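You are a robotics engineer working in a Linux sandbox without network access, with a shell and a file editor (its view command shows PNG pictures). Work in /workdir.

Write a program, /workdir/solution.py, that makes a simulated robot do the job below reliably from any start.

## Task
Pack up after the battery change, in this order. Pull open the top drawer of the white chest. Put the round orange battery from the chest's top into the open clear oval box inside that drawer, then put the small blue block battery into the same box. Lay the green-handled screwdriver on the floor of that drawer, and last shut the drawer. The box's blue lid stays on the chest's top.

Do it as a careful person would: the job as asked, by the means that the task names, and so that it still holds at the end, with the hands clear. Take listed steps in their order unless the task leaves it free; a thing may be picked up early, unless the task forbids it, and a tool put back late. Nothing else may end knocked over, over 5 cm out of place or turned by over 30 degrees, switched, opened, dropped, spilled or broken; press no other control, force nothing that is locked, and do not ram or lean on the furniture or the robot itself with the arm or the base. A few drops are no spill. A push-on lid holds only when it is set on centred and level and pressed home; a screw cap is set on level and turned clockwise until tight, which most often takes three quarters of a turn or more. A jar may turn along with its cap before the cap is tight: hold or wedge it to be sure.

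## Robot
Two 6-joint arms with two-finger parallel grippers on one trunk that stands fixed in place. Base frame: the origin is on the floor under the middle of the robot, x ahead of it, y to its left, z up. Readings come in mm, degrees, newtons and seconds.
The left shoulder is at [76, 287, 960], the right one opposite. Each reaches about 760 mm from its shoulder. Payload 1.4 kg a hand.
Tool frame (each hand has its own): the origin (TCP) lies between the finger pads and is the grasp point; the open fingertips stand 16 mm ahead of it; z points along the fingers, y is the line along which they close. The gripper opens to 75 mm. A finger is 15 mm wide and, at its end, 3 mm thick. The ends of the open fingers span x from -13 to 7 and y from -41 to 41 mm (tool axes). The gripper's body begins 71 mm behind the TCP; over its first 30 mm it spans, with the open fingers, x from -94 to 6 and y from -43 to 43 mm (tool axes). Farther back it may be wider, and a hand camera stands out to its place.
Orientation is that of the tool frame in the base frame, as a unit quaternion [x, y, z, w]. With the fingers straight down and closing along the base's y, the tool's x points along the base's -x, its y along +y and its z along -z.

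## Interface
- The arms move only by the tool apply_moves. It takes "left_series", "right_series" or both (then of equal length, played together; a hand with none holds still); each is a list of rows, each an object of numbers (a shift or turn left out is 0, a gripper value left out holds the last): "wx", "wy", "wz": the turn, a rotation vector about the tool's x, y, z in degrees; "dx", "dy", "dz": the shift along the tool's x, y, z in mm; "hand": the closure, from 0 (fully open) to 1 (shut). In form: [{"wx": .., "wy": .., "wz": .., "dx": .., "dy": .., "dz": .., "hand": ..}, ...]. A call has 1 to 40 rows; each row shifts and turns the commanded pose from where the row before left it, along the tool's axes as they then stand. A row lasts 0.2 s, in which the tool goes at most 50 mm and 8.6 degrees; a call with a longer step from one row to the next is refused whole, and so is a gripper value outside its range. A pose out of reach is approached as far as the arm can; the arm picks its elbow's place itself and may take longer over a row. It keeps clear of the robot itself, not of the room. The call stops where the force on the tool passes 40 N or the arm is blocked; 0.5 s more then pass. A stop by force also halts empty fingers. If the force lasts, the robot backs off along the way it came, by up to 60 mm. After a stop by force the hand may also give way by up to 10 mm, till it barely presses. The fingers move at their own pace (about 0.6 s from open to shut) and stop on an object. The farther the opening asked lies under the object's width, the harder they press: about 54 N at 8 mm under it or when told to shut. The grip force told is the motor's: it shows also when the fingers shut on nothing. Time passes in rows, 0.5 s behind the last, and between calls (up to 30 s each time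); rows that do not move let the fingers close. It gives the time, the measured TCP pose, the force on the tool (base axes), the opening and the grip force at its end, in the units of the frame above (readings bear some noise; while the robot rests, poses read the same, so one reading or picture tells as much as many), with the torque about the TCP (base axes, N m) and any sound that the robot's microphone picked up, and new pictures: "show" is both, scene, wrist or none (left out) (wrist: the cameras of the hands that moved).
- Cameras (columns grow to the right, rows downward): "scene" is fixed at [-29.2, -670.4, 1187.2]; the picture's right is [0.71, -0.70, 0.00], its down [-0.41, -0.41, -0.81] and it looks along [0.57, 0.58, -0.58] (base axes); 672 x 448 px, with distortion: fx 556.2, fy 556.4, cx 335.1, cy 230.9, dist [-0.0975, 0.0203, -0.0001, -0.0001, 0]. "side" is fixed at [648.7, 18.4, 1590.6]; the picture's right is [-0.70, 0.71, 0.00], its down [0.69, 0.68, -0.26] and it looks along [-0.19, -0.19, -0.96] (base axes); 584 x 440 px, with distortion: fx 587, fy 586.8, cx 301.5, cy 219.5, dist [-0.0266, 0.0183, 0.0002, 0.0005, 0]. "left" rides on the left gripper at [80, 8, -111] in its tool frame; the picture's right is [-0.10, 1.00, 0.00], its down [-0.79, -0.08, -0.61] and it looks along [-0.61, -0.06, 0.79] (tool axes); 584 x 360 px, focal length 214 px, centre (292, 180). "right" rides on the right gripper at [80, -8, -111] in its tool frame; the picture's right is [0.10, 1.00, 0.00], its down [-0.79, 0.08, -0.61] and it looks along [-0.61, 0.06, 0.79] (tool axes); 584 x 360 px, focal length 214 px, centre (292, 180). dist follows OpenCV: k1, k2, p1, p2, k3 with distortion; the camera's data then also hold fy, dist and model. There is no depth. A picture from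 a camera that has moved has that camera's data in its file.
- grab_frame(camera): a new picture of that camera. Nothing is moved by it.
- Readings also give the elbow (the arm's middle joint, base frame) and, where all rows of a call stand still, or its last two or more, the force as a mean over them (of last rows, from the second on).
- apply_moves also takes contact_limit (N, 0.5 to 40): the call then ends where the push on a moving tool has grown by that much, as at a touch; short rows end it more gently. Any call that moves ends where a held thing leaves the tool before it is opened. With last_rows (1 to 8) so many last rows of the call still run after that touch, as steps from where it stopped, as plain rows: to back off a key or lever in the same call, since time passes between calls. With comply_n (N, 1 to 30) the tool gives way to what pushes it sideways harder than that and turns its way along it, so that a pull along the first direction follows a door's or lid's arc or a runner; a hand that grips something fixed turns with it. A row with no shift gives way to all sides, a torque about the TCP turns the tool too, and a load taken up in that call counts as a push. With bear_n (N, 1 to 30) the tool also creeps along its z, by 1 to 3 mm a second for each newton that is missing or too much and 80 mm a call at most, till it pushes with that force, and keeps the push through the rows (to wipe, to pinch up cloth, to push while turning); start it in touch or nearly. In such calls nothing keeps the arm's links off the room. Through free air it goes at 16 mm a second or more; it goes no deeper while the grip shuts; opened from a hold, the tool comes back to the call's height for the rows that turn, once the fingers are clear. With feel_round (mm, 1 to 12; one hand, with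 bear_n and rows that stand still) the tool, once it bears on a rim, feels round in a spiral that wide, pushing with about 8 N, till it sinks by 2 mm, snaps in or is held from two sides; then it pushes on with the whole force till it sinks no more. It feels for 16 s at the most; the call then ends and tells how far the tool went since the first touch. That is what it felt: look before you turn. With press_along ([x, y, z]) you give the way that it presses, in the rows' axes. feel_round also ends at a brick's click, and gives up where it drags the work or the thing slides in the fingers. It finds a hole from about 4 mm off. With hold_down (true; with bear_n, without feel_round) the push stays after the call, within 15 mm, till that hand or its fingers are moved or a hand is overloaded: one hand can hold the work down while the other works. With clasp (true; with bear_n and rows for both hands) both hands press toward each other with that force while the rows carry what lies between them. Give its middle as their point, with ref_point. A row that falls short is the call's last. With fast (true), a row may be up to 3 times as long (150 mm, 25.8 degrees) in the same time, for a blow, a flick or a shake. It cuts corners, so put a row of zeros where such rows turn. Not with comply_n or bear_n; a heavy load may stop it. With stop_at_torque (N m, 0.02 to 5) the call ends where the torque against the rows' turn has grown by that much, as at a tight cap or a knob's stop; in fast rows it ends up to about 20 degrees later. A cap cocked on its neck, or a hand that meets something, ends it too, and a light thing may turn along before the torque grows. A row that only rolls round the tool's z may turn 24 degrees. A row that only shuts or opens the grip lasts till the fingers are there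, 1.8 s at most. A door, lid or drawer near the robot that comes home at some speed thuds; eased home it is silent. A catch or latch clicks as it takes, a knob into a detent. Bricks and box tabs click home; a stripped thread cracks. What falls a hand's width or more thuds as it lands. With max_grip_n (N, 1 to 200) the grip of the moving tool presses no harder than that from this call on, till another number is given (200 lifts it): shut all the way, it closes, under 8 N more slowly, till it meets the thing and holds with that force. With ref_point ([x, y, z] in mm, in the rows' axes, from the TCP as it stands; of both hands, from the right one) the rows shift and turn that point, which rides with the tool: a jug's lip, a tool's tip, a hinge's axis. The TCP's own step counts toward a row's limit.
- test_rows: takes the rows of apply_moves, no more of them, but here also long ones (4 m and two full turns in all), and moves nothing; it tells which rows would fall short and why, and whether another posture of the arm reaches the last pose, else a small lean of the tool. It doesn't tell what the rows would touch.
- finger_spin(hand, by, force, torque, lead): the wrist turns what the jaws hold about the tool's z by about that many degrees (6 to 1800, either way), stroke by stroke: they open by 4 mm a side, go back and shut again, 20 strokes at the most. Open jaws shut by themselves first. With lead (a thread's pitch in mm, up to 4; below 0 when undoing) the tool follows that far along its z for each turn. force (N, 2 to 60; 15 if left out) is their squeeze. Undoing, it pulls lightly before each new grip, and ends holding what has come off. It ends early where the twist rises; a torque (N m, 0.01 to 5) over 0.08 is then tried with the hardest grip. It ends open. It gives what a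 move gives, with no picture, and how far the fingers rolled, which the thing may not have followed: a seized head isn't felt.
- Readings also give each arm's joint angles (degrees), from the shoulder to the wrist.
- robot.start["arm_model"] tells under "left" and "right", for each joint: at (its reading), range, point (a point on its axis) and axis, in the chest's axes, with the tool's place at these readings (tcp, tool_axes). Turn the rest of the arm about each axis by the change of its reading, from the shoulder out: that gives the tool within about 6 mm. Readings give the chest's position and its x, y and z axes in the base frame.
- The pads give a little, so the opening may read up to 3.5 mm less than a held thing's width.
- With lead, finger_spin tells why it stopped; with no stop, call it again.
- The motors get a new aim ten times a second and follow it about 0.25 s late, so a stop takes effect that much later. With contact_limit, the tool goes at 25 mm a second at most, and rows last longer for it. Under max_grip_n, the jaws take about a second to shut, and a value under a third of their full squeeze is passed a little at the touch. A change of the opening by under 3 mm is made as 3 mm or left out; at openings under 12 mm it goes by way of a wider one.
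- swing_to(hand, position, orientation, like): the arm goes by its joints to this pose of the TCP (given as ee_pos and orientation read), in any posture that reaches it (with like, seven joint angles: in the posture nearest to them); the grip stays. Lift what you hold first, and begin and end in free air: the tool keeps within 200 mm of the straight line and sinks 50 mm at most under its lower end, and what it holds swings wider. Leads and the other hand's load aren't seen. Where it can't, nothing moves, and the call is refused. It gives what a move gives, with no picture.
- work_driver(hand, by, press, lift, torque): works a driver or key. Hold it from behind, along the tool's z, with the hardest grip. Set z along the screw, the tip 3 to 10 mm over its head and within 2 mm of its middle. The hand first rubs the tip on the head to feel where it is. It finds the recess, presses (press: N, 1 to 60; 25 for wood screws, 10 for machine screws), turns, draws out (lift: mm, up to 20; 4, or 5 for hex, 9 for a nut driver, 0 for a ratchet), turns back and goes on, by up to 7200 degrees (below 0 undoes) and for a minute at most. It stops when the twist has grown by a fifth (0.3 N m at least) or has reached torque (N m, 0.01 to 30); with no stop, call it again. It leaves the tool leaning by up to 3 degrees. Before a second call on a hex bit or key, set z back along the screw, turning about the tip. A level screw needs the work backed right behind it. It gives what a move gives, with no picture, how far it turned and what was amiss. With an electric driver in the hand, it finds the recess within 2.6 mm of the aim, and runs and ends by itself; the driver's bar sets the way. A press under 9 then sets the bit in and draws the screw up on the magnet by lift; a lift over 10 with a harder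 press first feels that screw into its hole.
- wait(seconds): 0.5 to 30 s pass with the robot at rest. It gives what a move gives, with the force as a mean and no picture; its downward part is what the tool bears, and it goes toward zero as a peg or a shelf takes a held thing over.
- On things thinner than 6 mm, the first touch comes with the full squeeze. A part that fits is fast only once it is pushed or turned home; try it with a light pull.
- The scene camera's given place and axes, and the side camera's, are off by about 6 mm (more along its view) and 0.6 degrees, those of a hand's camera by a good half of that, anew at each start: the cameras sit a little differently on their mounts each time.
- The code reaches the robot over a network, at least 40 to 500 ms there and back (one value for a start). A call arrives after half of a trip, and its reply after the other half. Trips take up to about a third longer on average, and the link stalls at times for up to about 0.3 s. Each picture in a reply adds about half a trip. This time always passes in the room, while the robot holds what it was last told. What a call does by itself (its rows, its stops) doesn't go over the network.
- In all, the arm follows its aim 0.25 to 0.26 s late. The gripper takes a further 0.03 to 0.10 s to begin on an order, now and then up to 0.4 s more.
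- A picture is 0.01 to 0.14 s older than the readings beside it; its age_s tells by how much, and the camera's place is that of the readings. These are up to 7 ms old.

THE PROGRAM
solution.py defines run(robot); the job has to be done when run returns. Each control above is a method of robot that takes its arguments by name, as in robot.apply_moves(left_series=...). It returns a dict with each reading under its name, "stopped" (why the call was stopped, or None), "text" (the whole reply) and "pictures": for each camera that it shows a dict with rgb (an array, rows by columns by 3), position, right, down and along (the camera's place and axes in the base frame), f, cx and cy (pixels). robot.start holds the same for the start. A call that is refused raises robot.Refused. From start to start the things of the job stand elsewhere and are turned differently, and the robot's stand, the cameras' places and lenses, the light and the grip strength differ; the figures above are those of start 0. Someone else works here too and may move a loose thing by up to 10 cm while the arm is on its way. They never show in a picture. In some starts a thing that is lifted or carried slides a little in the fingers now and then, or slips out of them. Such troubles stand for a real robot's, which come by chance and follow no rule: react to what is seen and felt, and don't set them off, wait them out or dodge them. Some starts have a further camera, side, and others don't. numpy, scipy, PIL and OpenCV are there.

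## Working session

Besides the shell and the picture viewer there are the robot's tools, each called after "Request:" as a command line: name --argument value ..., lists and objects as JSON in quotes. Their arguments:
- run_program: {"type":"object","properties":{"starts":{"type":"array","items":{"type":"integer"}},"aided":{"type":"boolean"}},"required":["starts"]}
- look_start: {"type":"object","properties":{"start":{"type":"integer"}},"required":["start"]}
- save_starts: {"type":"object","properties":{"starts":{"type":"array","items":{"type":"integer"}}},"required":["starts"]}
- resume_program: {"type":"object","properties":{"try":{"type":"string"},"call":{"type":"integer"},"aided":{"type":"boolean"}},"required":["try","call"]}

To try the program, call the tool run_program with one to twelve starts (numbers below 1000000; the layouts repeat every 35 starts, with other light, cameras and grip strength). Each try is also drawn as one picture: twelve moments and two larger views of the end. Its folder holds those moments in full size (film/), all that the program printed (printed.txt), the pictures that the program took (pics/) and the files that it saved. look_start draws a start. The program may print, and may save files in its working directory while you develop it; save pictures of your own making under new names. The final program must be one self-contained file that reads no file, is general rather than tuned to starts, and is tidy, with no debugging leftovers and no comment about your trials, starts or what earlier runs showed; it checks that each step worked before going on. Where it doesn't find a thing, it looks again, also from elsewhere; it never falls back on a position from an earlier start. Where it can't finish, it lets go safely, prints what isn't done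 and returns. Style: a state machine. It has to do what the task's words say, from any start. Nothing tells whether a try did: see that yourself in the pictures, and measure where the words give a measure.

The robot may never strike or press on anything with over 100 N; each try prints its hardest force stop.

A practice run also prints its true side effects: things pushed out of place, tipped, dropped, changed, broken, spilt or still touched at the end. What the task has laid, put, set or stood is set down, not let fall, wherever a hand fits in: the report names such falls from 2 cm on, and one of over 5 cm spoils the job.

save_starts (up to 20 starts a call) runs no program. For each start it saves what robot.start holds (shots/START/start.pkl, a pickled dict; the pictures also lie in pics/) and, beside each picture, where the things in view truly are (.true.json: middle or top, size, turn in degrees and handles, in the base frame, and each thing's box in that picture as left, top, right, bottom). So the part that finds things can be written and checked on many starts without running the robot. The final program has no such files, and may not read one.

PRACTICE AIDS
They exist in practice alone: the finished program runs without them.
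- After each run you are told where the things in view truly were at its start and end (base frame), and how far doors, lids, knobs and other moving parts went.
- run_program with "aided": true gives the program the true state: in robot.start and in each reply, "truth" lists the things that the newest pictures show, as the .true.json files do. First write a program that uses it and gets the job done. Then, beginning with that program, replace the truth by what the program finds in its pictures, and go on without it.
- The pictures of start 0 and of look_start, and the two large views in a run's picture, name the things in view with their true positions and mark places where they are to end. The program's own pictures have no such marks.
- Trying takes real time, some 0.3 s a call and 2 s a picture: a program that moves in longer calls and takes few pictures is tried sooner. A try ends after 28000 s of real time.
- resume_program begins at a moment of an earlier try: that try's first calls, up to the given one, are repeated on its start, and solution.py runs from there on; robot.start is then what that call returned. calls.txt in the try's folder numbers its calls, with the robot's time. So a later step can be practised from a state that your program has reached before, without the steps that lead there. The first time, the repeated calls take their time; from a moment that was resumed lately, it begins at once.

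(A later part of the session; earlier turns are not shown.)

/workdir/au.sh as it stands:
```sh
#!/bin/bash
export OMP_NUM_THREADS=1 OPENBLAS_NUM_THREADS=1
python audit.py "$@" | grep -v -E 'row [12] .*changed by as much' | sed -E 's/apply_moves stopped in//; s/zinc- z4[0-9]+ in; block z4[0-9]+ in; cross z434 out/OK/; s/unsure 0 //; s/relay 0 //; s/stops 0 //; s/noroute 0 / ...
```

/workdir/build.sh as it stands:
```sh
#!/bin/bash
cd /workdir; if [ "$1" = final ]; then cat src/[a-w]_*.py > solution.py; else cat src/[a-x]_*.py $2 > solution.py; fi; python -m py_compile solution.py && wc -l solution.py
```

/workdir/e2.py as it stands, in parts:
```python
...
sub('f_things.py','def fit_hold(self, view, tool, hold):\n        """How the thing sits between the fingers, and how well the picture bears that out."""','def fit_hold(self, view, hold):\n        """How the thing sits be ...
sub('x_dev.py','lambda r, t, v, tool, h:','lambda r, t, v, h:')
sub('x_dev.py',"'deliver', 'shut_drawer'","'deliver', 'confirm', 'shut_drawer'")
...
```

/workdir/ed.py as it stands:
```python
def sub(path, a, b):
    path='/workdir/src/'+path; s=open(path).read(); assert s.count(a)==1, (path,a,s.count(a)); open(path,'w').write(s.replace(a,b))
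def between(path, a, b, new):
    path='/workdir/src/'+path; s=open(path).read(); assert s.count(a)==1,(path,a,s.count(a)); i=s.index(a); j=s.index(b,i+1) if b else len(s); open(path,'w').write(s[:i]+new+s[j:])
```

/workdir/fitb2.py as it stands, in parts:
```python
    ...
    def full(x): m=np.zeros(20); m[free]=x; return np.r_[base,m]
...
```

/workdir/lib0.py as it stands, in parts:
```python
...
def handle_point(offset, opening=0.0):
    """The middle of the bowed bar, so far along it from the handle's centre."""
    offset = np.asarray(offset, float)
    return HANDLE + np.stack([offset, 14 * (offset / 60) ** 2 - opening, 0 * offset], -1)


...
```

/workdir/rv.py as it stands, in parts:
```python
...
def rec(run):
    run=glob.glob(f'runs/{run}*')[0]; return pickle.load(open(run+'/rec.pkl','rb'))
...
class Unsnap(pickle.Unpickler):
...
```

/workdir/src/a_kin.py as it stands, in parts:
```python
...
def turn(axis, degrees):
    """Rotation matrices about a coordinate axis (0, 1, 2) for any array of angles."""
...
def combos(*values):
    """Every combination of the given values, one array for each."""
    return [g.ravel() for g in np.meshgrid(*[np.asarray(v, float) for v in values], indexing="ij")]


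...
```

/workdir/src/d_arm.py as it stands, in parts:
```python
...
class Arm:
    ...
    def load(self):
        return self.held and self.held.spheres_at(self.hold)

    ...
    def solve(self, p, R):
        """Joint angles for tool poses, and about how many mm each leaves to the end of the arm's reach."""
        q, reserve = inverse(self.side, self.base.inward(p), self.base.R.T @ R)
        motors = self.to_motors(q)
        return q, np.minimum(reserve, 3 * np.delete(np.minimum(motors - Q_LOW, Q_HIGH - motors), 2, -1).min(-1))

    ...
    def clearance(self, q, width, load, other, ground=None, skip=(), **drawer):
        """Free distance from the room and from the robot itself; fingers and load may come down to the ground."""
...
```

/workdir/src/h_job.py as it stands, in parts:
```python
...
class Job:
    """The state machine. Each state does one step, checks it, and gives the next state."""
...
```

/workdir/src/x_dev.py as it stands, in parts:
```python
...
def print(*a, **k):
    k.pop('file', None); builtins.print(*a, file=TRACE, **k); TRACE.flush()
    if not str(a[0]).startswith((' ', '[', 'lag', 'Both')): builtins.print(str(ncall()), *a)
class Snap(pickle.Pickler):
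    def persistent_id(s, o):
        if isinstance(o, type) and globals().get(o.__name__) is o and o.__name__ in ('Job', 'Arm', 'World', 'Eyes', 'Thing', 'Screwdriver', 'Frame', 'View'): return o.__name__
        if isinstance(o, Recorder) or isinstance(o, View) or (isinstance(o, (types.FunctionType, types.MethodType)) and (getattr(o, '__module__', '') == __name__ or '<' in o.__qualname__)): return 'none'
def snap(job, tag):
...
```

Request:
run_program --starts '[247,248,249,250,253,255,258,260,263,264,266,268]' --aided true

```text
start 247: the program ran to its end; ended at 417 s after 155 calls; force stops 0; side effects: none; picture: runs/026_start247/film.png
truly, at the start (base frame, mm): top drawer middle [698.0, -73.0, 464.0], slid to 0.0 (shut 0.0, open 300.0); zinc-carbon battery middle [713.0, 60.0, 610.0], turned -47.0 degrees; block battery middle [563.0, -74.0, 612.0], turned -45.0 degrees; cross-head screwdriver middle [583.0, -229.0, 612.0], turned -35.0 degrees
truly, at the end (base frame, mm): top drawer middle [698.0, -73.0, 464.0], slid to 0.1 (shut 0.0, open 300.0); zinc-carbon battery middle [628.0, -87.0, 435.0], turned 40.0 degrees; block battery middle [691.0, -35.0, 437.0], turned 12.0 degrees; cross-head screwdriver middle [718.0, -193.0, 434.0], turned -32.0 degrees
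truly, parts that move: top drawer slides from 0 (shut) to 300 (open) mm: 0 at the start, 0 to 293.1 on the way, 0.1 at the end; drawer lock turns from 0 (shut) to 90 (open) degrees: -0 at the start, -0 to -0 on the way, -0 at the end; middle drawer slides from 0 (shut) to 300 (open) mm: 0 at the start, 0 to 0 on the way, 0 at the end; bottom drawer slides from 0 (shut) to 300 (open) mm: 0 at the start, 0 to 0 on the way, 0 at the end; locking bar slides from 0 (shut) to 4 (open) mm: -0 at the start, -0 to -0 on the way, -0 at the end

start 248: the program ran to its end; ended at 575 s after 213 calls; force stops 0; side effects: none; picture: runs/026_start248/film.png
truly, at the start (base frame, mm): top drawer middle [698.0, -144.0, 464.0], slid to 0.0 (shut 0.0, open 300.0); zinc-carbon battery middle [696.0, -109.0, 610.0], turned 162.0 degrees; block battery middle [563.0, -144.0, 612.0], turned -45.0 degrees; cross-head screwdriver middle [651.0, -349.0, 612.0], turned -66.0 degrees
truly, at the end (base frame, mm): top drawer middle [698.0, -144.0, 464.0], slid to -0.0 (shut 0.0, open 300.0); zinc-carbon battery middle [785.0, -172.0, 435.0], turned -149.0 degrees; block battery middle [757.0, -136.0, 437.0], turned -77.0 degrees; cross-head screwdriver middle [735.0, -274.0, 434.0], turned -19.0 degrees
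truly, parts that move: top drawer slides from 0 (shut) to 300 (open) mm: 0 at the start, 0 to 294.6 on the way, -0 at the end; middle drawer slides from 0 (shut) to 300 (open) mm: 0 at the start, 0 to 0 on the way, 0 at the end; bottom drawer slides from 0 (shut) to 300 (open) mm: 0 at the start, 0 to 0 on the way, 0 at the end; drawer lock turns from 0 (shut) to 90 (open) degrees: -0 at the start, -0 to -0 on the way, -0 at the end; locking bar slides from 0 (shut) to 4 (open) mm: -0 at the start, -0 to -0 on the way, -0 at the end
21 open_drawer: the left arm can't reach that far

start 249: the program ran to its end; ended at 436 s after 160 calls; force stops 0; side effects: none; picture: runs/026_start249/film.png
truly, at the start (base frame, mm): top drawer middle [392.0, -545.0, 464.0], slid to 0.0 (shut 0.0, open 300.0); zinc-carbon battery middle [368.0, -574.0, 610.0], turned -79.0 degrees; block battery middle [296.0, -450.0, 612.0], turned -90.0 degrees; cross-head screwdriver middle [247.0, -567.0, 612.0], turned 177.0 degrees; blue box lid middle [490.0, -660.0, 608.0], turned -180.0 degrees; drawer lock middle [582.0, -426.0, 561.0], turned to -0.0 degrees (shut 0.0, open 90.0)
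truly, at the end (base frame, mm): top drawer middle [392.0, -545.0, 464.0], slid to 0.0 (shut 0.0, open 300.0); zinc-carbon battery middle [369.0, -655.0, 435.0], turned -77.0 degrees; block battery middle [394.0, -712.0, 437.0], turned 34.0 degrees; cross-head screwdriver middle [348.0, -548.0, 434.0], turned -165.0 degrees
truly, parts that move: top drawer slides from 0 (shut) to 300 (open) mm: 0 at the start, 0 to 289.1 on the way, 0 at the end; drawer lock turns from 0 (shut) to 90 (open) degrees: -0 at the start, -0 to -0 on the way, -0 at the end; middle drawer slides from 0 (shut) to 300 (open) mm: 0 at the start, 0 to 0 on the way, 0 at the end; bottom drawer slides from 0 (shut) to 300 (open) mm: 0 at the start, 0 to 0 on the way, 0 at the end; locking bar slides from 0 (shut) to 4 (open) mm: -0 at the start, -0 to -0 on the way, -0 at the end
80 pick: the blue battery lies differently now

start 250: the program ran to its end; ended at 450 s after 161 calls; force stops 0; side effects: none; picture: runs/026_start250/film.png
truly, at the start (base frame, mm): top drawer middle [628.0, -73.0, 464.0], slid to 0.0 (shut 0.0, open 300.0); zinc-carbon battery middle [550.0, 0.0, 610.0], turned 58.0 degrees; block battery middle [492.0, -74.0, 612.0], turned -45.0 degrees; cross-head screwdriver middle [541.0, -234.0, 612.0], turned 81.0 degrees; drawer lock middle [678.0, 146.0, 561.0], turned to -0.0 degrees (shut 0.0, open 90.0)
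truly, at the end (base frame, mm): top drawer middle [628.0, -73.0, 464.0], slid to 0.0 (shut 0.0, open 300.0); zinc-carbon battery middle [644.0, -62.0, 435.0], turned 33.0 degrees; block battery middle [651.0, -102.0, 437.0], turned -138.0 degrees; cross-head screwdriver middle [549.0, -157.0, 434.0], turned 140.0 degrees
truly, parts that move: top drawer slides from 0 (shut) to 300 (open) mm: 0 at the start, 0 to 296.2 on the way, 0 at the end; drawer lock turns from 0 (shut) to 90 (open) degrees: -0 at the start, -0 to -0 on the way, -0 at the end; middle drawer slides from 0 (shut) to 300 (open) mm: 0 at the start, 0 to 0 on the way, 0 at the end; bottom drawer slides from 0 (shut) to 300 (open) mm: 0 at the start, 0 to 0 on the way, 0 at the end; locking bar slides from 0 (shut) to 4 (open) mm: -0 at the start, -0 to -0 on the way, -0 at the end

start 253: the program ran to its end; ended at 459 s after 177 calls; force stops 0; side effects: none; picture: runs/026_start253/film.png
truly, at the start (base frame, mm): top drawer middle [698.0, -73.0, 464.0], slid to 0.0 (shut 0.0, open 300.0); zinc-carbon battery middle [663.0, 53.0, 610.0], turned 65.0 degrees; block battery middle [563.0, -74.0, 612.0], turned -45.0 degrees; cross-head screwdriver middle [645.0, -124.0, 612.0], turned -152.0 degrees
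truly, at the end (base frame, mm): top drawer middle [698.0, -73.0, 464.0], slid to 0.0 (shut 0.0, open 300.0); zinc-carbon battery middle [784.0, -132.0, 435.0], turned 32.0 degrees; block battery middle [727.0, -138.0, 437.0], turned -42.0 degrees; cross-head screwdriver middle [634.0, -133.0, 434.0], turned -63.0 degrees
truly, parts that move: top drawer slides from 0 (shut) to 300 (open) mm: 0 at the start, 0 to 291.1 on the way, 0 at the end; drawer lock turns from 0 (shut) to 90 (open) degrees: -0 at the start, -0 to -0 on the way, -0 at the end; middle drawer slides from 0 (shut) to 300 (open) mm: 0 at the start, 0 to 0 on the way, 0 at the end; bottom drawer slides from 0 (shut) to 300 (open) mm: 0 at the start, 0 to 0 on the way, 0 at the end; locking bar slides from 0 (shut) to 4 (open) mm: -0 at the start, -0 to -0 on the way, -0 at the end

start 255: the program ran to its end; ended at 439 s after 171 calls; force stops 0; side effects: none; picture: runs/026_start255/film.png
truly, at the start (base frame, mm): top drawer middle [492.0, -296.0, 464.0], slid to 0.0 (shut 0.0, open 300.0); zinc-carbon battery middle [498.0, -294.0, 610.0], turned -12.0 degrees; block battery middle [396.0, -200.0, 612.0], turned -90.0 degrees; cross-head screwdriver middle [361.0, -418.0, 612.0], turned -68.0 degrees; blue box lid middle [590.0, -410.0, 608.0], turned 180.0 degrees; drawer lock middle [682.0, -176.0, 561.0], turned to -0.0 degrees (shut 0.0, open 90.0)
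truly, at the end (base frame, mm): top drawer middle [492.0, -296.0, 464.0], slid to 0.0 (shut 0.0, open 300.0); zinc-carbon battery middle [465.0, -327.0, 435.0], turned -14.0 degrees; block battery middle [460.0, -359.0, 441.0], turned -73.0 degrees; cross-head screwdriver middle [358.0, -295.0, 434.0], turned -84.0 degrees
truly, parts that move: top drawer slides from 0 (shut) to 300 (open) mm: 0 at the start, 0 to 293.8 on the way, 0 at the end; drawer lock turns from 0 (shut) to 90 (open) degrees: -0 at the start, -0 to -0 on the way, -0 at the end; middle drawer slides from 0 (shut) to 300 (open) mm: 0 at the start, 0 to 0 on the way, 0 at the end; bottom drawer slides from 0 (shut) to 300 (open) mm: 0 at the start, 0 to 0 on the way, 0 at the end; locking bar slides from 0 (shut) to 4 (open) mm: -0 at the start, -0 to -0 on the way, -0 at the end
79 pick: the blue battery is not where it was

start 258: the program ran to its end; ended at 462 s after 170 calls; force stops 0; side effects: none; picture: runs/026_start258/film.png
truly, at the start (base frame, mm): top drawer middle [628.0, -144.0, 464.0], slid to 0.0 (shut 0.0, open 300.0); zinc-carbon battery middle [684.0, -13.0, 610.0], turned 87.0 degrees; block battery middle [492.0, -144.0, 612.0], turned -45.0 degrees; cross-head screwdriver middle [566.0, -285.0, 612.0], turned 56.0 degrees
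truly, at the end (base frame, mm): top drawer middle [628.0, -144.0, 464.0], slid to 0.0 (shut 0.0, open 300.0); zinc-carbon battery middle [604.0, -232.0, 435.0], turned -43.0 degrees; block battery middle [678.0, -249.0, 437.0], turned 163.0 degrees; cross-head screwdriver middle [529.0, -242.0, 434.0], turned -47.0 degrees
truly, parts that move: top drawer slides from 0 (shut) to 300 (open) mm: 0 at the start, 0 to 292.1 on the way, 0 at the end; drawer lock turns from 0 (shut) to 90 (open) degrees: -0 at the start, -0 to -0 on the way, -0 at the end; middle drawer slides from 0 (shut) to 300 (open) mm: 0 at the start, 0 to 0 on the way, 0 at the end; bottom drawer slides from 0 (shut) to 300 (open) mm: 0 at the start, 0 to 0 on the way, 0 at the end; locking bar slides from 0 (shut) to 4 (open) mm: -0 at the start, -0 to -0 on the way, -0 at the end

start 260: the program ran to its end; ended at 498 s after 181 calls; force stops 0; side effects: none; picture: runs/026_start260/film.png
truly, at the start (base frame, mm): top drawer middle [628.0, -144.0, 464.0], slid to 0.0 (shut 0.0, open 300.0); zinc-carbon battery middle [534.0, -112.0, 610.0], turned -24.0 degrees; block battery middle [492.0, -144.0, 612.0], turned -45.0 degrees; cross-head screwdriver middle [599.0, -257.0, 612.0], turned -157.0 degrees; blue box lid middle [778.0, -156.0, 608.0], turned -135.0 degrees
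truly, at the end (base frame, mm): top drawer middle [628.0, -144.0, 464.0], slid to 0.0 (shut 0.0, open 300.0); zinc-carbon battery middle [623.0, -165.0, 435.0], turned -13.0 degrees; block battery middle [662.0, -183.0, 437.0], turned -25.0 degrees; cross-head screwdriver middle [593.0, -258.0, 434.0], turned 155.0 degrees
truly, parts that move: top drawer slides from 0 (shut) to 300 (open) mm: 0 at the start, 0 to 292.7 on the way, 0 at the end; middle drawer slides from 0 (shut) to 300 (open) mm: 0 at the start, 0 to 0 on the way, 0 at the end; bottom drawer slides from 0 (shut) to 300 (open) mm: 0 at the start, 0 to 0 on the way, 0 at the end; drawer lock turns from 0 (shut) to 90 (open) degrees: -0 at the start, -0 to -0 on the way, -0 at the end; locking bar slides from 0 (shut) to 4 (open) mm: -0 at the start, -0 to -0 on the way, -0 at the end
89 pick: the blue battery slipped out of the right hand

start 263: the program ran to its end; ended at 436 s after 176 calls; force stops 0; side effects: none; picture: runs/026_start263/film.png
truly, at the start (base frame, mm): top drawer middle [663.0, -179.0, 464.0], slid to 0.0 (shut 0.0, open 300.0); zinc-carbon battery middle [687.0, -51.0, 610.0], turned -69.0 degrees; block battery middle [527.0, -180.0, 612.0], turned -45.0 degrees; cross-head screwdriver middle [583.0, -247.0, 612.0], turned 25.0 degrees
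truly, at the end (base frame, mm): top drawer middle [663.0, -179.0, 464.0], slid to 0.2 (shut 0.0, open 300.0); zinc-carbon battery middle [654.0, -213.0, 435.0], turned -42.0 degrees; block battery middle [618.0, -147.0, 437.0], turned 135.0 degrees; cross-head screwdriver middle [608.0, -295.0, 434.0], turned -25.0 degrees
truly, parts that move: top drawer slides from 0 (shut) to 300 (open) mm: 0 at the start, 0 to 294.6 on the way, 0.2 at the end; middle drawer slides from 0 (shut) to 300 (open) mm: 0 at the start, 0 to 0 on the way, 0 at the end; bottom drawer slides from 0 (shut) to 300 (open) mm: 0 at the start, 0 to 0 on the way, 0 at the end; drawer lock turns from 0 (shut) to 90 (open) degrees: -0 at the start, -0 to -0 on the way, -0 at the end; locking bar slides from 0 (shut) to 4 (open) mm: -0 at the start, -0 to -0 on the way, -0 at the end
82 pick: the blue battery is not where it was

start 264: the program ran to its end; ended at 470 s after 188 calls; force stops 0; side effects: none; picture: runs/026_start264/film.png
truly, at the start (base frame, mm): top drawer middle [698.0, -144.0, 464.0], slid to 0.0 (shut 0.0, open 300.0); zinc-carbon battery middle [694.0, -149.0, 610.0], turned -53.0 degrees; block battery middle [563.0, -144.0, 612.0], turned -45.0 degrees; cross-head screwdriver middle [699.0, -287.0, 612.0], turned -56.0 degrees
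truly, at the end (base frame, mm): top drawer middle [698.0, -144.0, 464.0], slid to 0.0 (shut 0.0, open 300.0); zinc-carbon battery middle [789.0, -226.0, 435.0], turned -104.0 degrees; block battery middle [840.0, -177.0, 437.0], turned -147.0 degrees; cross-head screwdriver middle [672.0, -133.0, 434.0], turned 86.0 degrees
truly, parts that move: top drawer slides from 0 (shut) to 300 (open) mm: 0 at the start, 0 to 292.3 on the way, 0 at the end; drawer lock turns from 0 (shut) to 90 (open) degrees: -0 at the start, -0 to -0 on the way, -0 at the end; middle drawer slides from 0 (shut) to 300 (open) mm: 0 at the start, 0 to 0 on the way, 0 at the end; bottom drawer slides from 0 (shut) to 300 (open) mm: 0 at the start, 0 to 0 on the way, 0 at the end; locking bar slides from 0 (shut) to 4 (open) mm: -0 at the start, -0 to -0 on the way, -0 at the end

start 266: the program ran to its end; ended at 429 s after 164 calls; force stops 0; side effects: none; picture: runs/026_start266/film.png
truly, at the start (base frame, mm): top drawer middle [442.0, -345.0, 464.0], slid to 0.0 (shut 0.0, open 300.0); zinc-carbon battery middle [583.0, -279.0, 610.0], turned -133.0 degrees; block battery middle [346.0, -250.0, 612.0], turned -90.0 degrees; cross-head screwdriver middle [388.0, -380.0, 612.0], turned 0.0 degrees; blue box lid middle [540.0, -460.0, 608.0], turned -180.0 degrees; drawer lock middle [632.0, -226.0, 561.0], turned to -0.0 degrees (shut 0.0, open 90.0)
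truly, at the end (base frame, mm): top drawer middle [442.0, -345.0, 464.0], slid to 0.0 (shut 0.0, open 300.0); zinc-carbon battery middle [501.0, -366.0, 435.0], turned 134.0 degrees; block battery middle [478.0, -412.0, 437.0], turned 32.0 degrees; cross-head screwdriver middle [349.0, -351.0, 434.0], turned 55.0 degrees
truly, parts that move: top drawer slides from 0 (shut) to 300 (open) mm: 0 at the start, 0 to 293.2 on the way, 0 at the end; drawer lock turns from 0 (shut) to 90 (open) degrees: -0 at the start, -0 to -0 on the way, -0 at the end; middle drawer slides from 0 (shut) to 300 (open) mm: 0 at the start, 0 to 0 on the way, 0 at the end; bottom drawer slides from 0 (shut) to 300 (open) mm: 0 at the start, 0 to 0 on the way, 0 at the end; locking bar slides from 0 (shut) to 4 (open) mm: -0 at the start, -0 to -0 on the way, -0 at the end

start 268: the program ran to its end; ended at 411 s after 146 calls; force stops 0; side effects: none; picture: runs/026_start268/film.png
truly, at the start (base frame, mm): top drawer middle [628.0, 281.0, 464.0], slid to 0.0 (shut 0.0, open 300.0); zinc-carbon battery middle [614.0, 416.0, 610.0], turned -172.0 degrees; block battery middle [492.0, 280.0, 612.0], turned -45.0 degrees; cross-head screwdriver middle [486.0, 172.0, 612.0], turned -118.0 degrees
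truly, at the end (base frame, mm): top drawer middle [628.0, 281.0, 464.0], slid to -0.0 (shut 0.0, open 300.0); zinc-carbon battery middle [696.0, 233.0, 435.0], turned -167.0 degrees; block battery middle [670.0, 270.0, 437.0], turned 107.0 degrees; cross-head screwdriver middle [588.0, 185.0, 434.0], turned -44.0 degrees
truly, parts that move: top drawer slides from 0 (shut) to 300 (open) mm: 0 at the start, 0 to 290.5 on the way, -0 at the end; drawer lock turns from 0 (shut) to 90 (open) degrees: -0 at the start, -0 to -0 on the way, -0 at the end; middle drawer slides from 0 (shut) to 300 (open) mm: 0 at the start, 0 to 0 on the way, 0 at the end; bottom drawer slides from 0 (shut) to 300 (open) mm: 0 at the start, 0 to 0 on the way, 0 at the end; locking bar slides from 0 (shut) to 4 (open) mm: -0 at the start, -0 to -0 on the way, -0 at the end
```

```bash
cd /workdir && ./au.sh 026; grep -c "look [0-9]* side" runs/026*/trace.txt | tr '\n' ' '; sed -n 1,45p runs/026_start248/trace.txt | cut -c1-200
```

```text
026_start247 DONE box[9, 110, 173]; OK; falls l30,r66,r5; trim max 2.0 n>3 0; noroute 3 stops 1 cpu 96
026_start248 DONE box[-69, 219, -36]; oval box moved 3/-1; OK; falls r69,r80,r0; trim max 3.8 n>3 1; noroute 3 stops 2 cpu 93
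      !! 33 apply_moves None
026_start249 DONE box[1, 278, -53]; oval box moved 5/0; OK; falls r66,r67,r0; trim max 2.2 n>3 0; noroute 1 cpu 91
026_start250 DONE box[-16, 160, 29]; OK; falls r61,l46,r2; trim max 4.3 n>3 1; noroute 3 stops 1 cpu 102
026_start253 DONE box[-6, 241, -36]; OK; falls l61,r80,r3; trim max 2.8 n>3 0; noroute 2 stops 1 cpu 75
026_start255 DONE box[9, 192, -9]; OK; falls r35,r47,r0; trim max 4.2 n>3 1; stops 1 cpu 88
026_start258 DONE box[40, 221, 99]; OK; falls l46,r43,r0; trim max 9.4 n>3 3; noroute 4 stops 1 cpu 109
026_start260 DONE box[23, 173, -70]; OK; falls r35,r44,r1; trim max 4.2 n>3 2; noroute 5 stops 2 cpu 111
      !! 88  row 7 (right hand): the held thing left the tool; the commanded pose is now the measured one
026_start263 DONE box[-1, 157, 99]; oval box moved 6/-1; OK; falls r40,r46,r0; trim max 6.1 n>3 2; noroute 3 stops 1 cpu 99
026_start264 DONE box[-28, 285, 30]; OK; falls r92,r91,r0; trim max 1.7 n>3 0; noroute 2 cpu 82
026_start266 DONE box[-65, 208, 121]; OK; falls r34,r48,r0; trim max 3.8 n>3 1; noroute 2 stops 1 cpu 80
026_start268 DONE box[-47, 212, -33]; OK; falls l26,l46,l0; trim max 1.7 n>3 0; noroute 1 stops 1 cpu 79
runs/026_start247/trace.txt:0 runs/026_start248/trace.txt:0 runs/026_start249/trace.txt:0 runs/026_start250/trace.txt:0 runs/026_start253/trace.txt:0 runs/026_start255/trace.txt:0 runs/026_start258/trace.txt:0 runs/026_start260/trace.txt:0 runs/026_start263/trace.txt:0 runs/026_start264/trace.txt:0 runs/026_start266/trace.txt:0 runs/026_start268/trace.txt:0   snap failed Can't pickle <class '<run_path>.Trouble'>: import of module '<run_path>' failed
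[2] find_chest orange battery cpu 0
  snap failed Can't pickle <class '<run_path>.Trouble'>: import of module '<run_path>' failed
[4] survey orange battery cpu 2
   look 5 scene sure 0.00 open 0.0  orange [-26.3 119.9 609.9] 117 ±3.1; blue b [ 92.3  46.4 611.7] 4 ±2.9; screwd [160.7 210.5 611.8] 69 ±2.5;
   look 7 left sure 0.00 open 0.0 doubt 8.4 orange [-20.2 112.7 609.9] 115 ±4.2; blue b [ 95.8  46.7 611.7] -7 ±3.8; screwd [160.7 210.5 611.8] 69 ±2.5;
   look 9 left sure 0.00 open 0.0 doubt 5.5 orange [-21.7 115.1 609.9] 116 ±4.3; blue b [ 94.3  46.4 611.7] 9 ±3.9; screwd [160.7 210.5 611.8] 69 ±2.5;
   look 12 right sure 0.00 open 0.0 doubt 7.1 orange [-25.7 119.4 609.9] 116 ±4.2; blue b [ 96.5  44.8 625.3] 94 ±3.7; screwd [161.3 211.1 611.8] 68 ±3.7;
   look 14 right sure 0.00 open 0.0 doubt 4.9 orange [-21.5 120.  609.9] 119 ±2.9; blue b [ 98.   48.5 611.7] 178 ±2.8; screwd [163.7 211.1 611.8] 69 ±3.1;
  snap failed Can't pickle <class '<run_path>.Trouble'>: import of module '<run_path>' failed
[14] open_drawer orange battery cpu 3
   stroke left (65, np.float64(0.0), [0.0, 0.64, -0.77], np.float64(296.0))
   stroke right (214, np.float64(25.0), [-0.64, 0.26, -0.72], np.float64(236.8))
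   grip 16 30 -> 30.3 tool [  27.  -495.7 1173.5]
   look 19 left sure 0.00 open 0.0 doubt 3.2
   trim 20 [-0.8 -0.9 -0.1] at [  2.5 -51.  513.4]
   look 21 left sure 0.00 open 0.0 doubt 2.6
open_drawer: the left arm can't reach that far
  snap failed Can't pickle <class '<run_path>.Trouble'>: import of module '<run_path>' failed
[21] recover orange battery cpu 4
  snap failed Can't pickle <class '<run_path>.Trouble'>: import of module '<run_path>' failed
[22] open_drawer orange battery cpu 4
   stroke left None
   stroke right (214, np.float64(25.0), [-0.64, 0.26, -0.72], np.float64(236.80632188591892))
   grip 24 30 -> 30.3 tool [ 451.3  -77.6 1157.5]
   look 26 right sure 0.00 open 0.1 doubt 3.8
   trim 29 [ 0.1 -0.5 -0.2] at [ 45.5 -38.  512.2]
   look 30 right sure 0.00 open 0.1 doubt 3.4
   trim 31 [ 0.5 -0.3 -0.7] at [ 27.5 -30.7 492. ]
   grip 32 0 -> 12.2 tool [ 27.  -31.6 491.3]
   !! 33 apply_moves None t: 92.6 left_ee_pos: [209.5, 306.5, 1155.4] left_orientation: [0.006, 0.902, 0.018, 0.431] left_wrist_force: [-0.1, -2.3, 1.8] left_torque: [-0.01, -0.06, 0.08] left_grip_wid
   grip 36 30 -> 30.0 tool [  25.1 -254.8  494.2]
   look 38 right sure 0.00 open 224.7 doubt 4.1
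   look 39 scene sure 0.00 open 224.0  orange [-26.1 119.8 609.9] 117 ±3.1; blue b [ 92.7  45.9 611.7] -175 ±2.9; screwd [160.7 210.4 611.8] 69 ±2.5;
  snap failed Can't pickle <class '<run_path>.Trouble'>: import of module '<run_path>' failed
[39] open_drawer orange battery cpu 5
   stroke left (18, np.float64(0.0), [0.17, 0.63, -0.75], np.float64(296.0))
   stroke right None
   grip 41 30 -> 30.3 tool [  29.6 -511.4 1179.1]
   no route left [ -1.2 -45.5  98.8  72.1  89.3  -0.1] [  3.5  92.7  96.6 -34.8  55.9  51.4] (22.0, False)
   look 43 left sure 0.00 open 223.5 doubt 3.4
   trim 45 [ 1.   0.9 -0.1] at [  -2.4 -274.2  513.1]
   look 46 left sure 0.00 open 223.0 doubt 2.9
   trim 48 [ 0.6 -0.7  0.4] at [   2.5 -256.   492. ]
   grip 49 0 -> 10.4 tool [   3.1 -255.6  492.7]
```

```bash
cd /workdir && export OMP_NUM_THREADS=1 OPENBLAS_NUM_THREADS=1; cat tr.py | head -30; python - <<'E'
from ed import sub
sub('x_dev.py', "        if isinstance(o, Recorder) or", "        if isinstance(o, type) and issubclass(o, Exception): return 'none'\n        if isinstance(o, Recorder) or")
E
cat > t42.py <<'E'
from tr import *
def slack(arm,shy=0):
    world=arm.world
    tilt, lean, flip, twist, offset = combos(range(15, 71, 5), range(-60, 61, 10), (0, 180), (-12, 0, 12), (-25, 0, 25))
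    R = turn(0, 180 + tilt) @ turn(1, lean) @ turn(2, flip + twist)
    s=np.full(len(R),99.)
    for d,back in ((0,shy),(0,40),(60,shy),(60,32)):
        q,res=arm.solve(handle_point(offset,d)-back*R[:,:,2],R)
        s=np.minimum(s,res-3); k=np.flatnonzero(s>-8)
        if not len(k): return -9
        room,own=arm.clearance(q[k],30,None,arm.other.rest,skip=[world.box],opening=d,handle=False)
        s[k]=np.minimum(s[k],np.minimum(room-6,own-6)+2)
    return s.max()
for run in sorted(glob.glob('runs/01[6-9]*')+glob.glob('runs/02[0-4]*')):
    try: D=pickle.load(open(run+'/rec.pkl','rb'))
    except: continue
    if not D.get('snaps'): continue
    o=[]
    for S in ([S for S in D['snaps'] if S[1]=='open_drawer'][:1]+D['snaps'][-1:]):
        try: J=Unsnap(io.BytesIO(S[2])).load()
        except Exception as e: continue
        J.world.box=None
        o.append([slack(a) for a in J.arms.values()])
    if o and min(max(x) for x in o)<7: print(run[5:],int(run.split('start')[1])%35,np.round(o,1).tolist(),flush=True)
E
timeout 550 python t42.py
```

```text
# truth over time in the chest frame:  python tr.py RUN [names]
from rv import *
def chest_of(D,e):
    T=D['calls'][0][2]['truth']; t=[t for t in T if t['name']=='top drawer']
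    if not t: return Frame(*e['robot']).inverse()
    t=t[0]; n=unit(t['axis']); C=np.column_stack([np.cross(-n,[0,0,1]),-n,[0,0,1]]); o=np.array(t['handles'][0])+31*C[:,1]; o[2]=0; return Frame(o,C)
if __name__=='__main__':
    D=rec(sys.argv[1]); F=chest_of(D,D['log'][-1]); last={}
    for k,c in enumerate(D['calls']):
        for t in c[2].get('truth',[]):
            if 'centre' in t and any(n in t['name'] for n in sys.argv[2:] or ['box','batt','screw','lid']):
                x=np.r_[F.inward(np.array(t['centre'],float)),wrap(t.get('yaw',0)-F.yaw)]
                if t['name'] not in last or np.abs(x-last[t['name']]).max()>1.5: print(k,t['name'],x,t.get('size')); last[t['name']]=x
016_start20 20 [[5.8, 6.7], [5.8, 6.7]]
016_start3 3 [[-9.0, 6.7], [-9.0, 6.5]]
016_start6 6 [[3.1, 6.7], [2.7, 6.5]]
017_start14 14 [[7.0, 6.5], [7.2, 6.5]]
018_start19 19 [[5.7, 6.7], [5.8, 6.7]]
018_start25 25 [[6.8, -0.9], [7.2, 0.0]]
021_start25 25 [[6.8, -0.6], [7.2, -0.5]]
022_start107 2 [[6.8, 4.0], [7.2, 4.1]]
022_start108 3 [[3.2, 6.7], [-9.0, 6.5]]
022_start111 6 [[-2.6, 6.7], [1.3, 6.4]]
022_start112 7 [[-3.4, 6.6], [-9.0, 6.5]]
022_start114 9 [[6.5, 6.7], [6.5, 6.7]]
022_start115 10 [[5.6, 6.7], [6.5, 6.7]]
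022_start124 19 [[5.7, 6.7], [5.8, 6.7]]
022_start125 20 [[5.5, 6.7], [6.0, 6.7]]
023_start111 6 [[-2.2, 6.7], [1.6, 6.5]]
023_start146 6 [[-2.6, 6.7], [2.7, 6.4]]
023_start181 6 [[2.2, 6.7], [2.6, 6.4]]
023_start216 6 [[-5.6, 6.4], [2.7, 6.4]]
024_start200 25 [[6.8, 4.3], [7.2, 2.1]]
```

```bash
cd /workdir && cat > giveup.py <<'E'

_deliver = Job.deliver
def deliver(self):
    return self.give_up if len(self.todo) == (3 if self.world.robot.yaw > 110 else 1) else _deliver(self)
Job.deliver = deliver
E
./build.sh dev giveup.py
```

```text
2137 solution.py
```

Request:
run_program --starts '[210,203]' --aided true

```text
start 210: the program ran to its end; ended at 224 s after 94 calls; force stops 0; side effects: none; picture: runs/027_start210/film.png
truly, at the start (base frame, mm): top drawer middle [663.0, -179.0, 464.0], slid to 0.0 (shut 0.0, open 300.0); zinc-carbon battery middle [600.0, -83.0, 610.0], turned -139.0 degrees; block battery middle [527.0, -180.0, 612.0], turned -45.0 degrees; cross-head screwdriver middle [632.0, -281.0, 612.0], turned 101.0 degrees
truly, at the end (base frame, mm): top drawer middle [454.0, 30.0, 464.0], slid to 295.2 (shut 0.0, open 300.0); zinc-carbon battery middle [562.0, -274.0, 610.0], turned -96.0 degrees; oval box middle [546.0, -49.0, 474.0], turned -171.0 degrees; block battery middle [527.0, -180.0, 612.0], turned -45.0 degrees; cross-head screwdriver middle [632.0, -281.0, 612.0], turned 101.0 degrees; top drawer inside top [496.0, -11.0, 425.0], turned -135.0 degrees
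truly, parts that move: top drawer slides from 0 (shut) to 300 (open) mm: 0 at the start, 0 to 295.2 on the way, 295.2 at the end; drawer lock turns from 0 (shut) to 90 (open) degrees: -0 at the start, -0 to -0 on the way, -0 at the end; middle drawer slides from 0 (shut) to 300 (open) mm: 0 at the start, 0 to 0 on the way, 0 at the end; bottom drawer slides from 0 (shut) to 300 (open) mm: 0 at the start, 0 to 0 on the way, 0 at the end; locking bar slides from 0 (shut) to 4 (open) mm: -0 at the start, -0 to -0 on the way, -0 at the end
94 Not done: the orange battery is not put away
94 Not done: the blue battery is not put away
94 Not done: the screwdriver is not put away
94 Not done: the drawer is not shut

start 203: the program ran to its end; ended at 347 s after 130 calls; force stops 0; side effects: none; picture: runs/027_start203/film.png
truly, at the start (base frame, mm): top drawer middle [492.0, -296.0, 464.0], slid to 0.0 (shut 0.0, open 300.0); zinc-carbon battery middle [552.0, -199.0, 610.0], turned -179.0 degrees; block battery middle [396.0, -200.0, 612.0], turned -90.0 degrees; cross-head screwdriver middle [394.0, -371.0, 612.0], turned 133.0 degrees; blue box lid middle [590.0, -410.0, 608.0], turned 180.0 degrees; drawer lock middle [682.0, -176.0, 561.0], turned to -0.0 degrees (shut 0.0, open 90.0)
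truly, at the end (base frame, mm): top drawer middle [492.0, -4.0, 464.0], slid to 291.4 (shut 0.0, open 300.0); zinc-carbon battery middle [547.0, 37.0, 435.0], turned -177.0 degrees; oval box middle [539.0, 5.0, 474.0], turned 16.0 degrees; block battery middle [517.0, 0.0, 437.0], turned -100.0 degrees; cross-head screwdriver middle [436.0, -215.0, 612.0], turned -160.0 degrees; top drawer inside top [492.0, -63.0, 425.0], turned 180.0 degrees
truly, parts that move: top drawer slides from 0 (shut) to 300 (open) mm: 0 at the start, 0 to 291.4 on the way, 291.4 at the end; drawer lock turns from 0 (shut) to 90 (open) degrees: -0 at the start, -0 to -0 on the way, -0 at the end; middle drawer slides from 0 (shut) to 300 (open) mm: 0 at the start, 0 to 0 on the way, 0 at the end; bottom drawer slides from 0 (shut) to 300 (open) mm: 0 at the start, 0 to 0 on the way, 0 at the end; locking bar slides from 0 (shut) to 4 (open) mm: -0 at the start, -0 to -0 on the way, -0 at the end
130 Not done: the screwdriver is not put away
130 Not done: the drawer is not shut
```

```bash
cd /workdir && ./build.sh final && cp solution.py old/final1.py && grep -n -i -E "truth|pickle|open\(|trace|debug|start [0-9]|trial" solution.py; head -22 solution.py; tail -5 solution.py
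```

```text
2052 solution.py
747:        return float(np.sqrt(np.trace(H @ self.covariance[:12, :12] @ H.T)))
"""Packs up after a battery change.

The robot pulls the chest's top drawer open, puts the orange battery and then the blue one into the clear
box, lays the screwdriver on the drawer's floor, and shuts the drawer.

Every picture is placed by the chest's edges, which also tells how the soft arms truly stand. The things are
found by colour and outline, and all poses and ways are planned against that model of the room. The state
machine, Job, is at the end of the file. Lengths are in mm and angles in degrees.
"""

from collections import Counter
from contextlib import suppress
from types import SimpleNamespace

import cv2
import numpy as np
from scipy import ndimage
from scipy.optimize import minimize
from scipy.spatial.distance import cdist
from scipy.spatial.transform import Rotation

# ---------------------------------------------------------------- small geometry
            self.look(name)


def run(robot):
    Job(robot).work()
```

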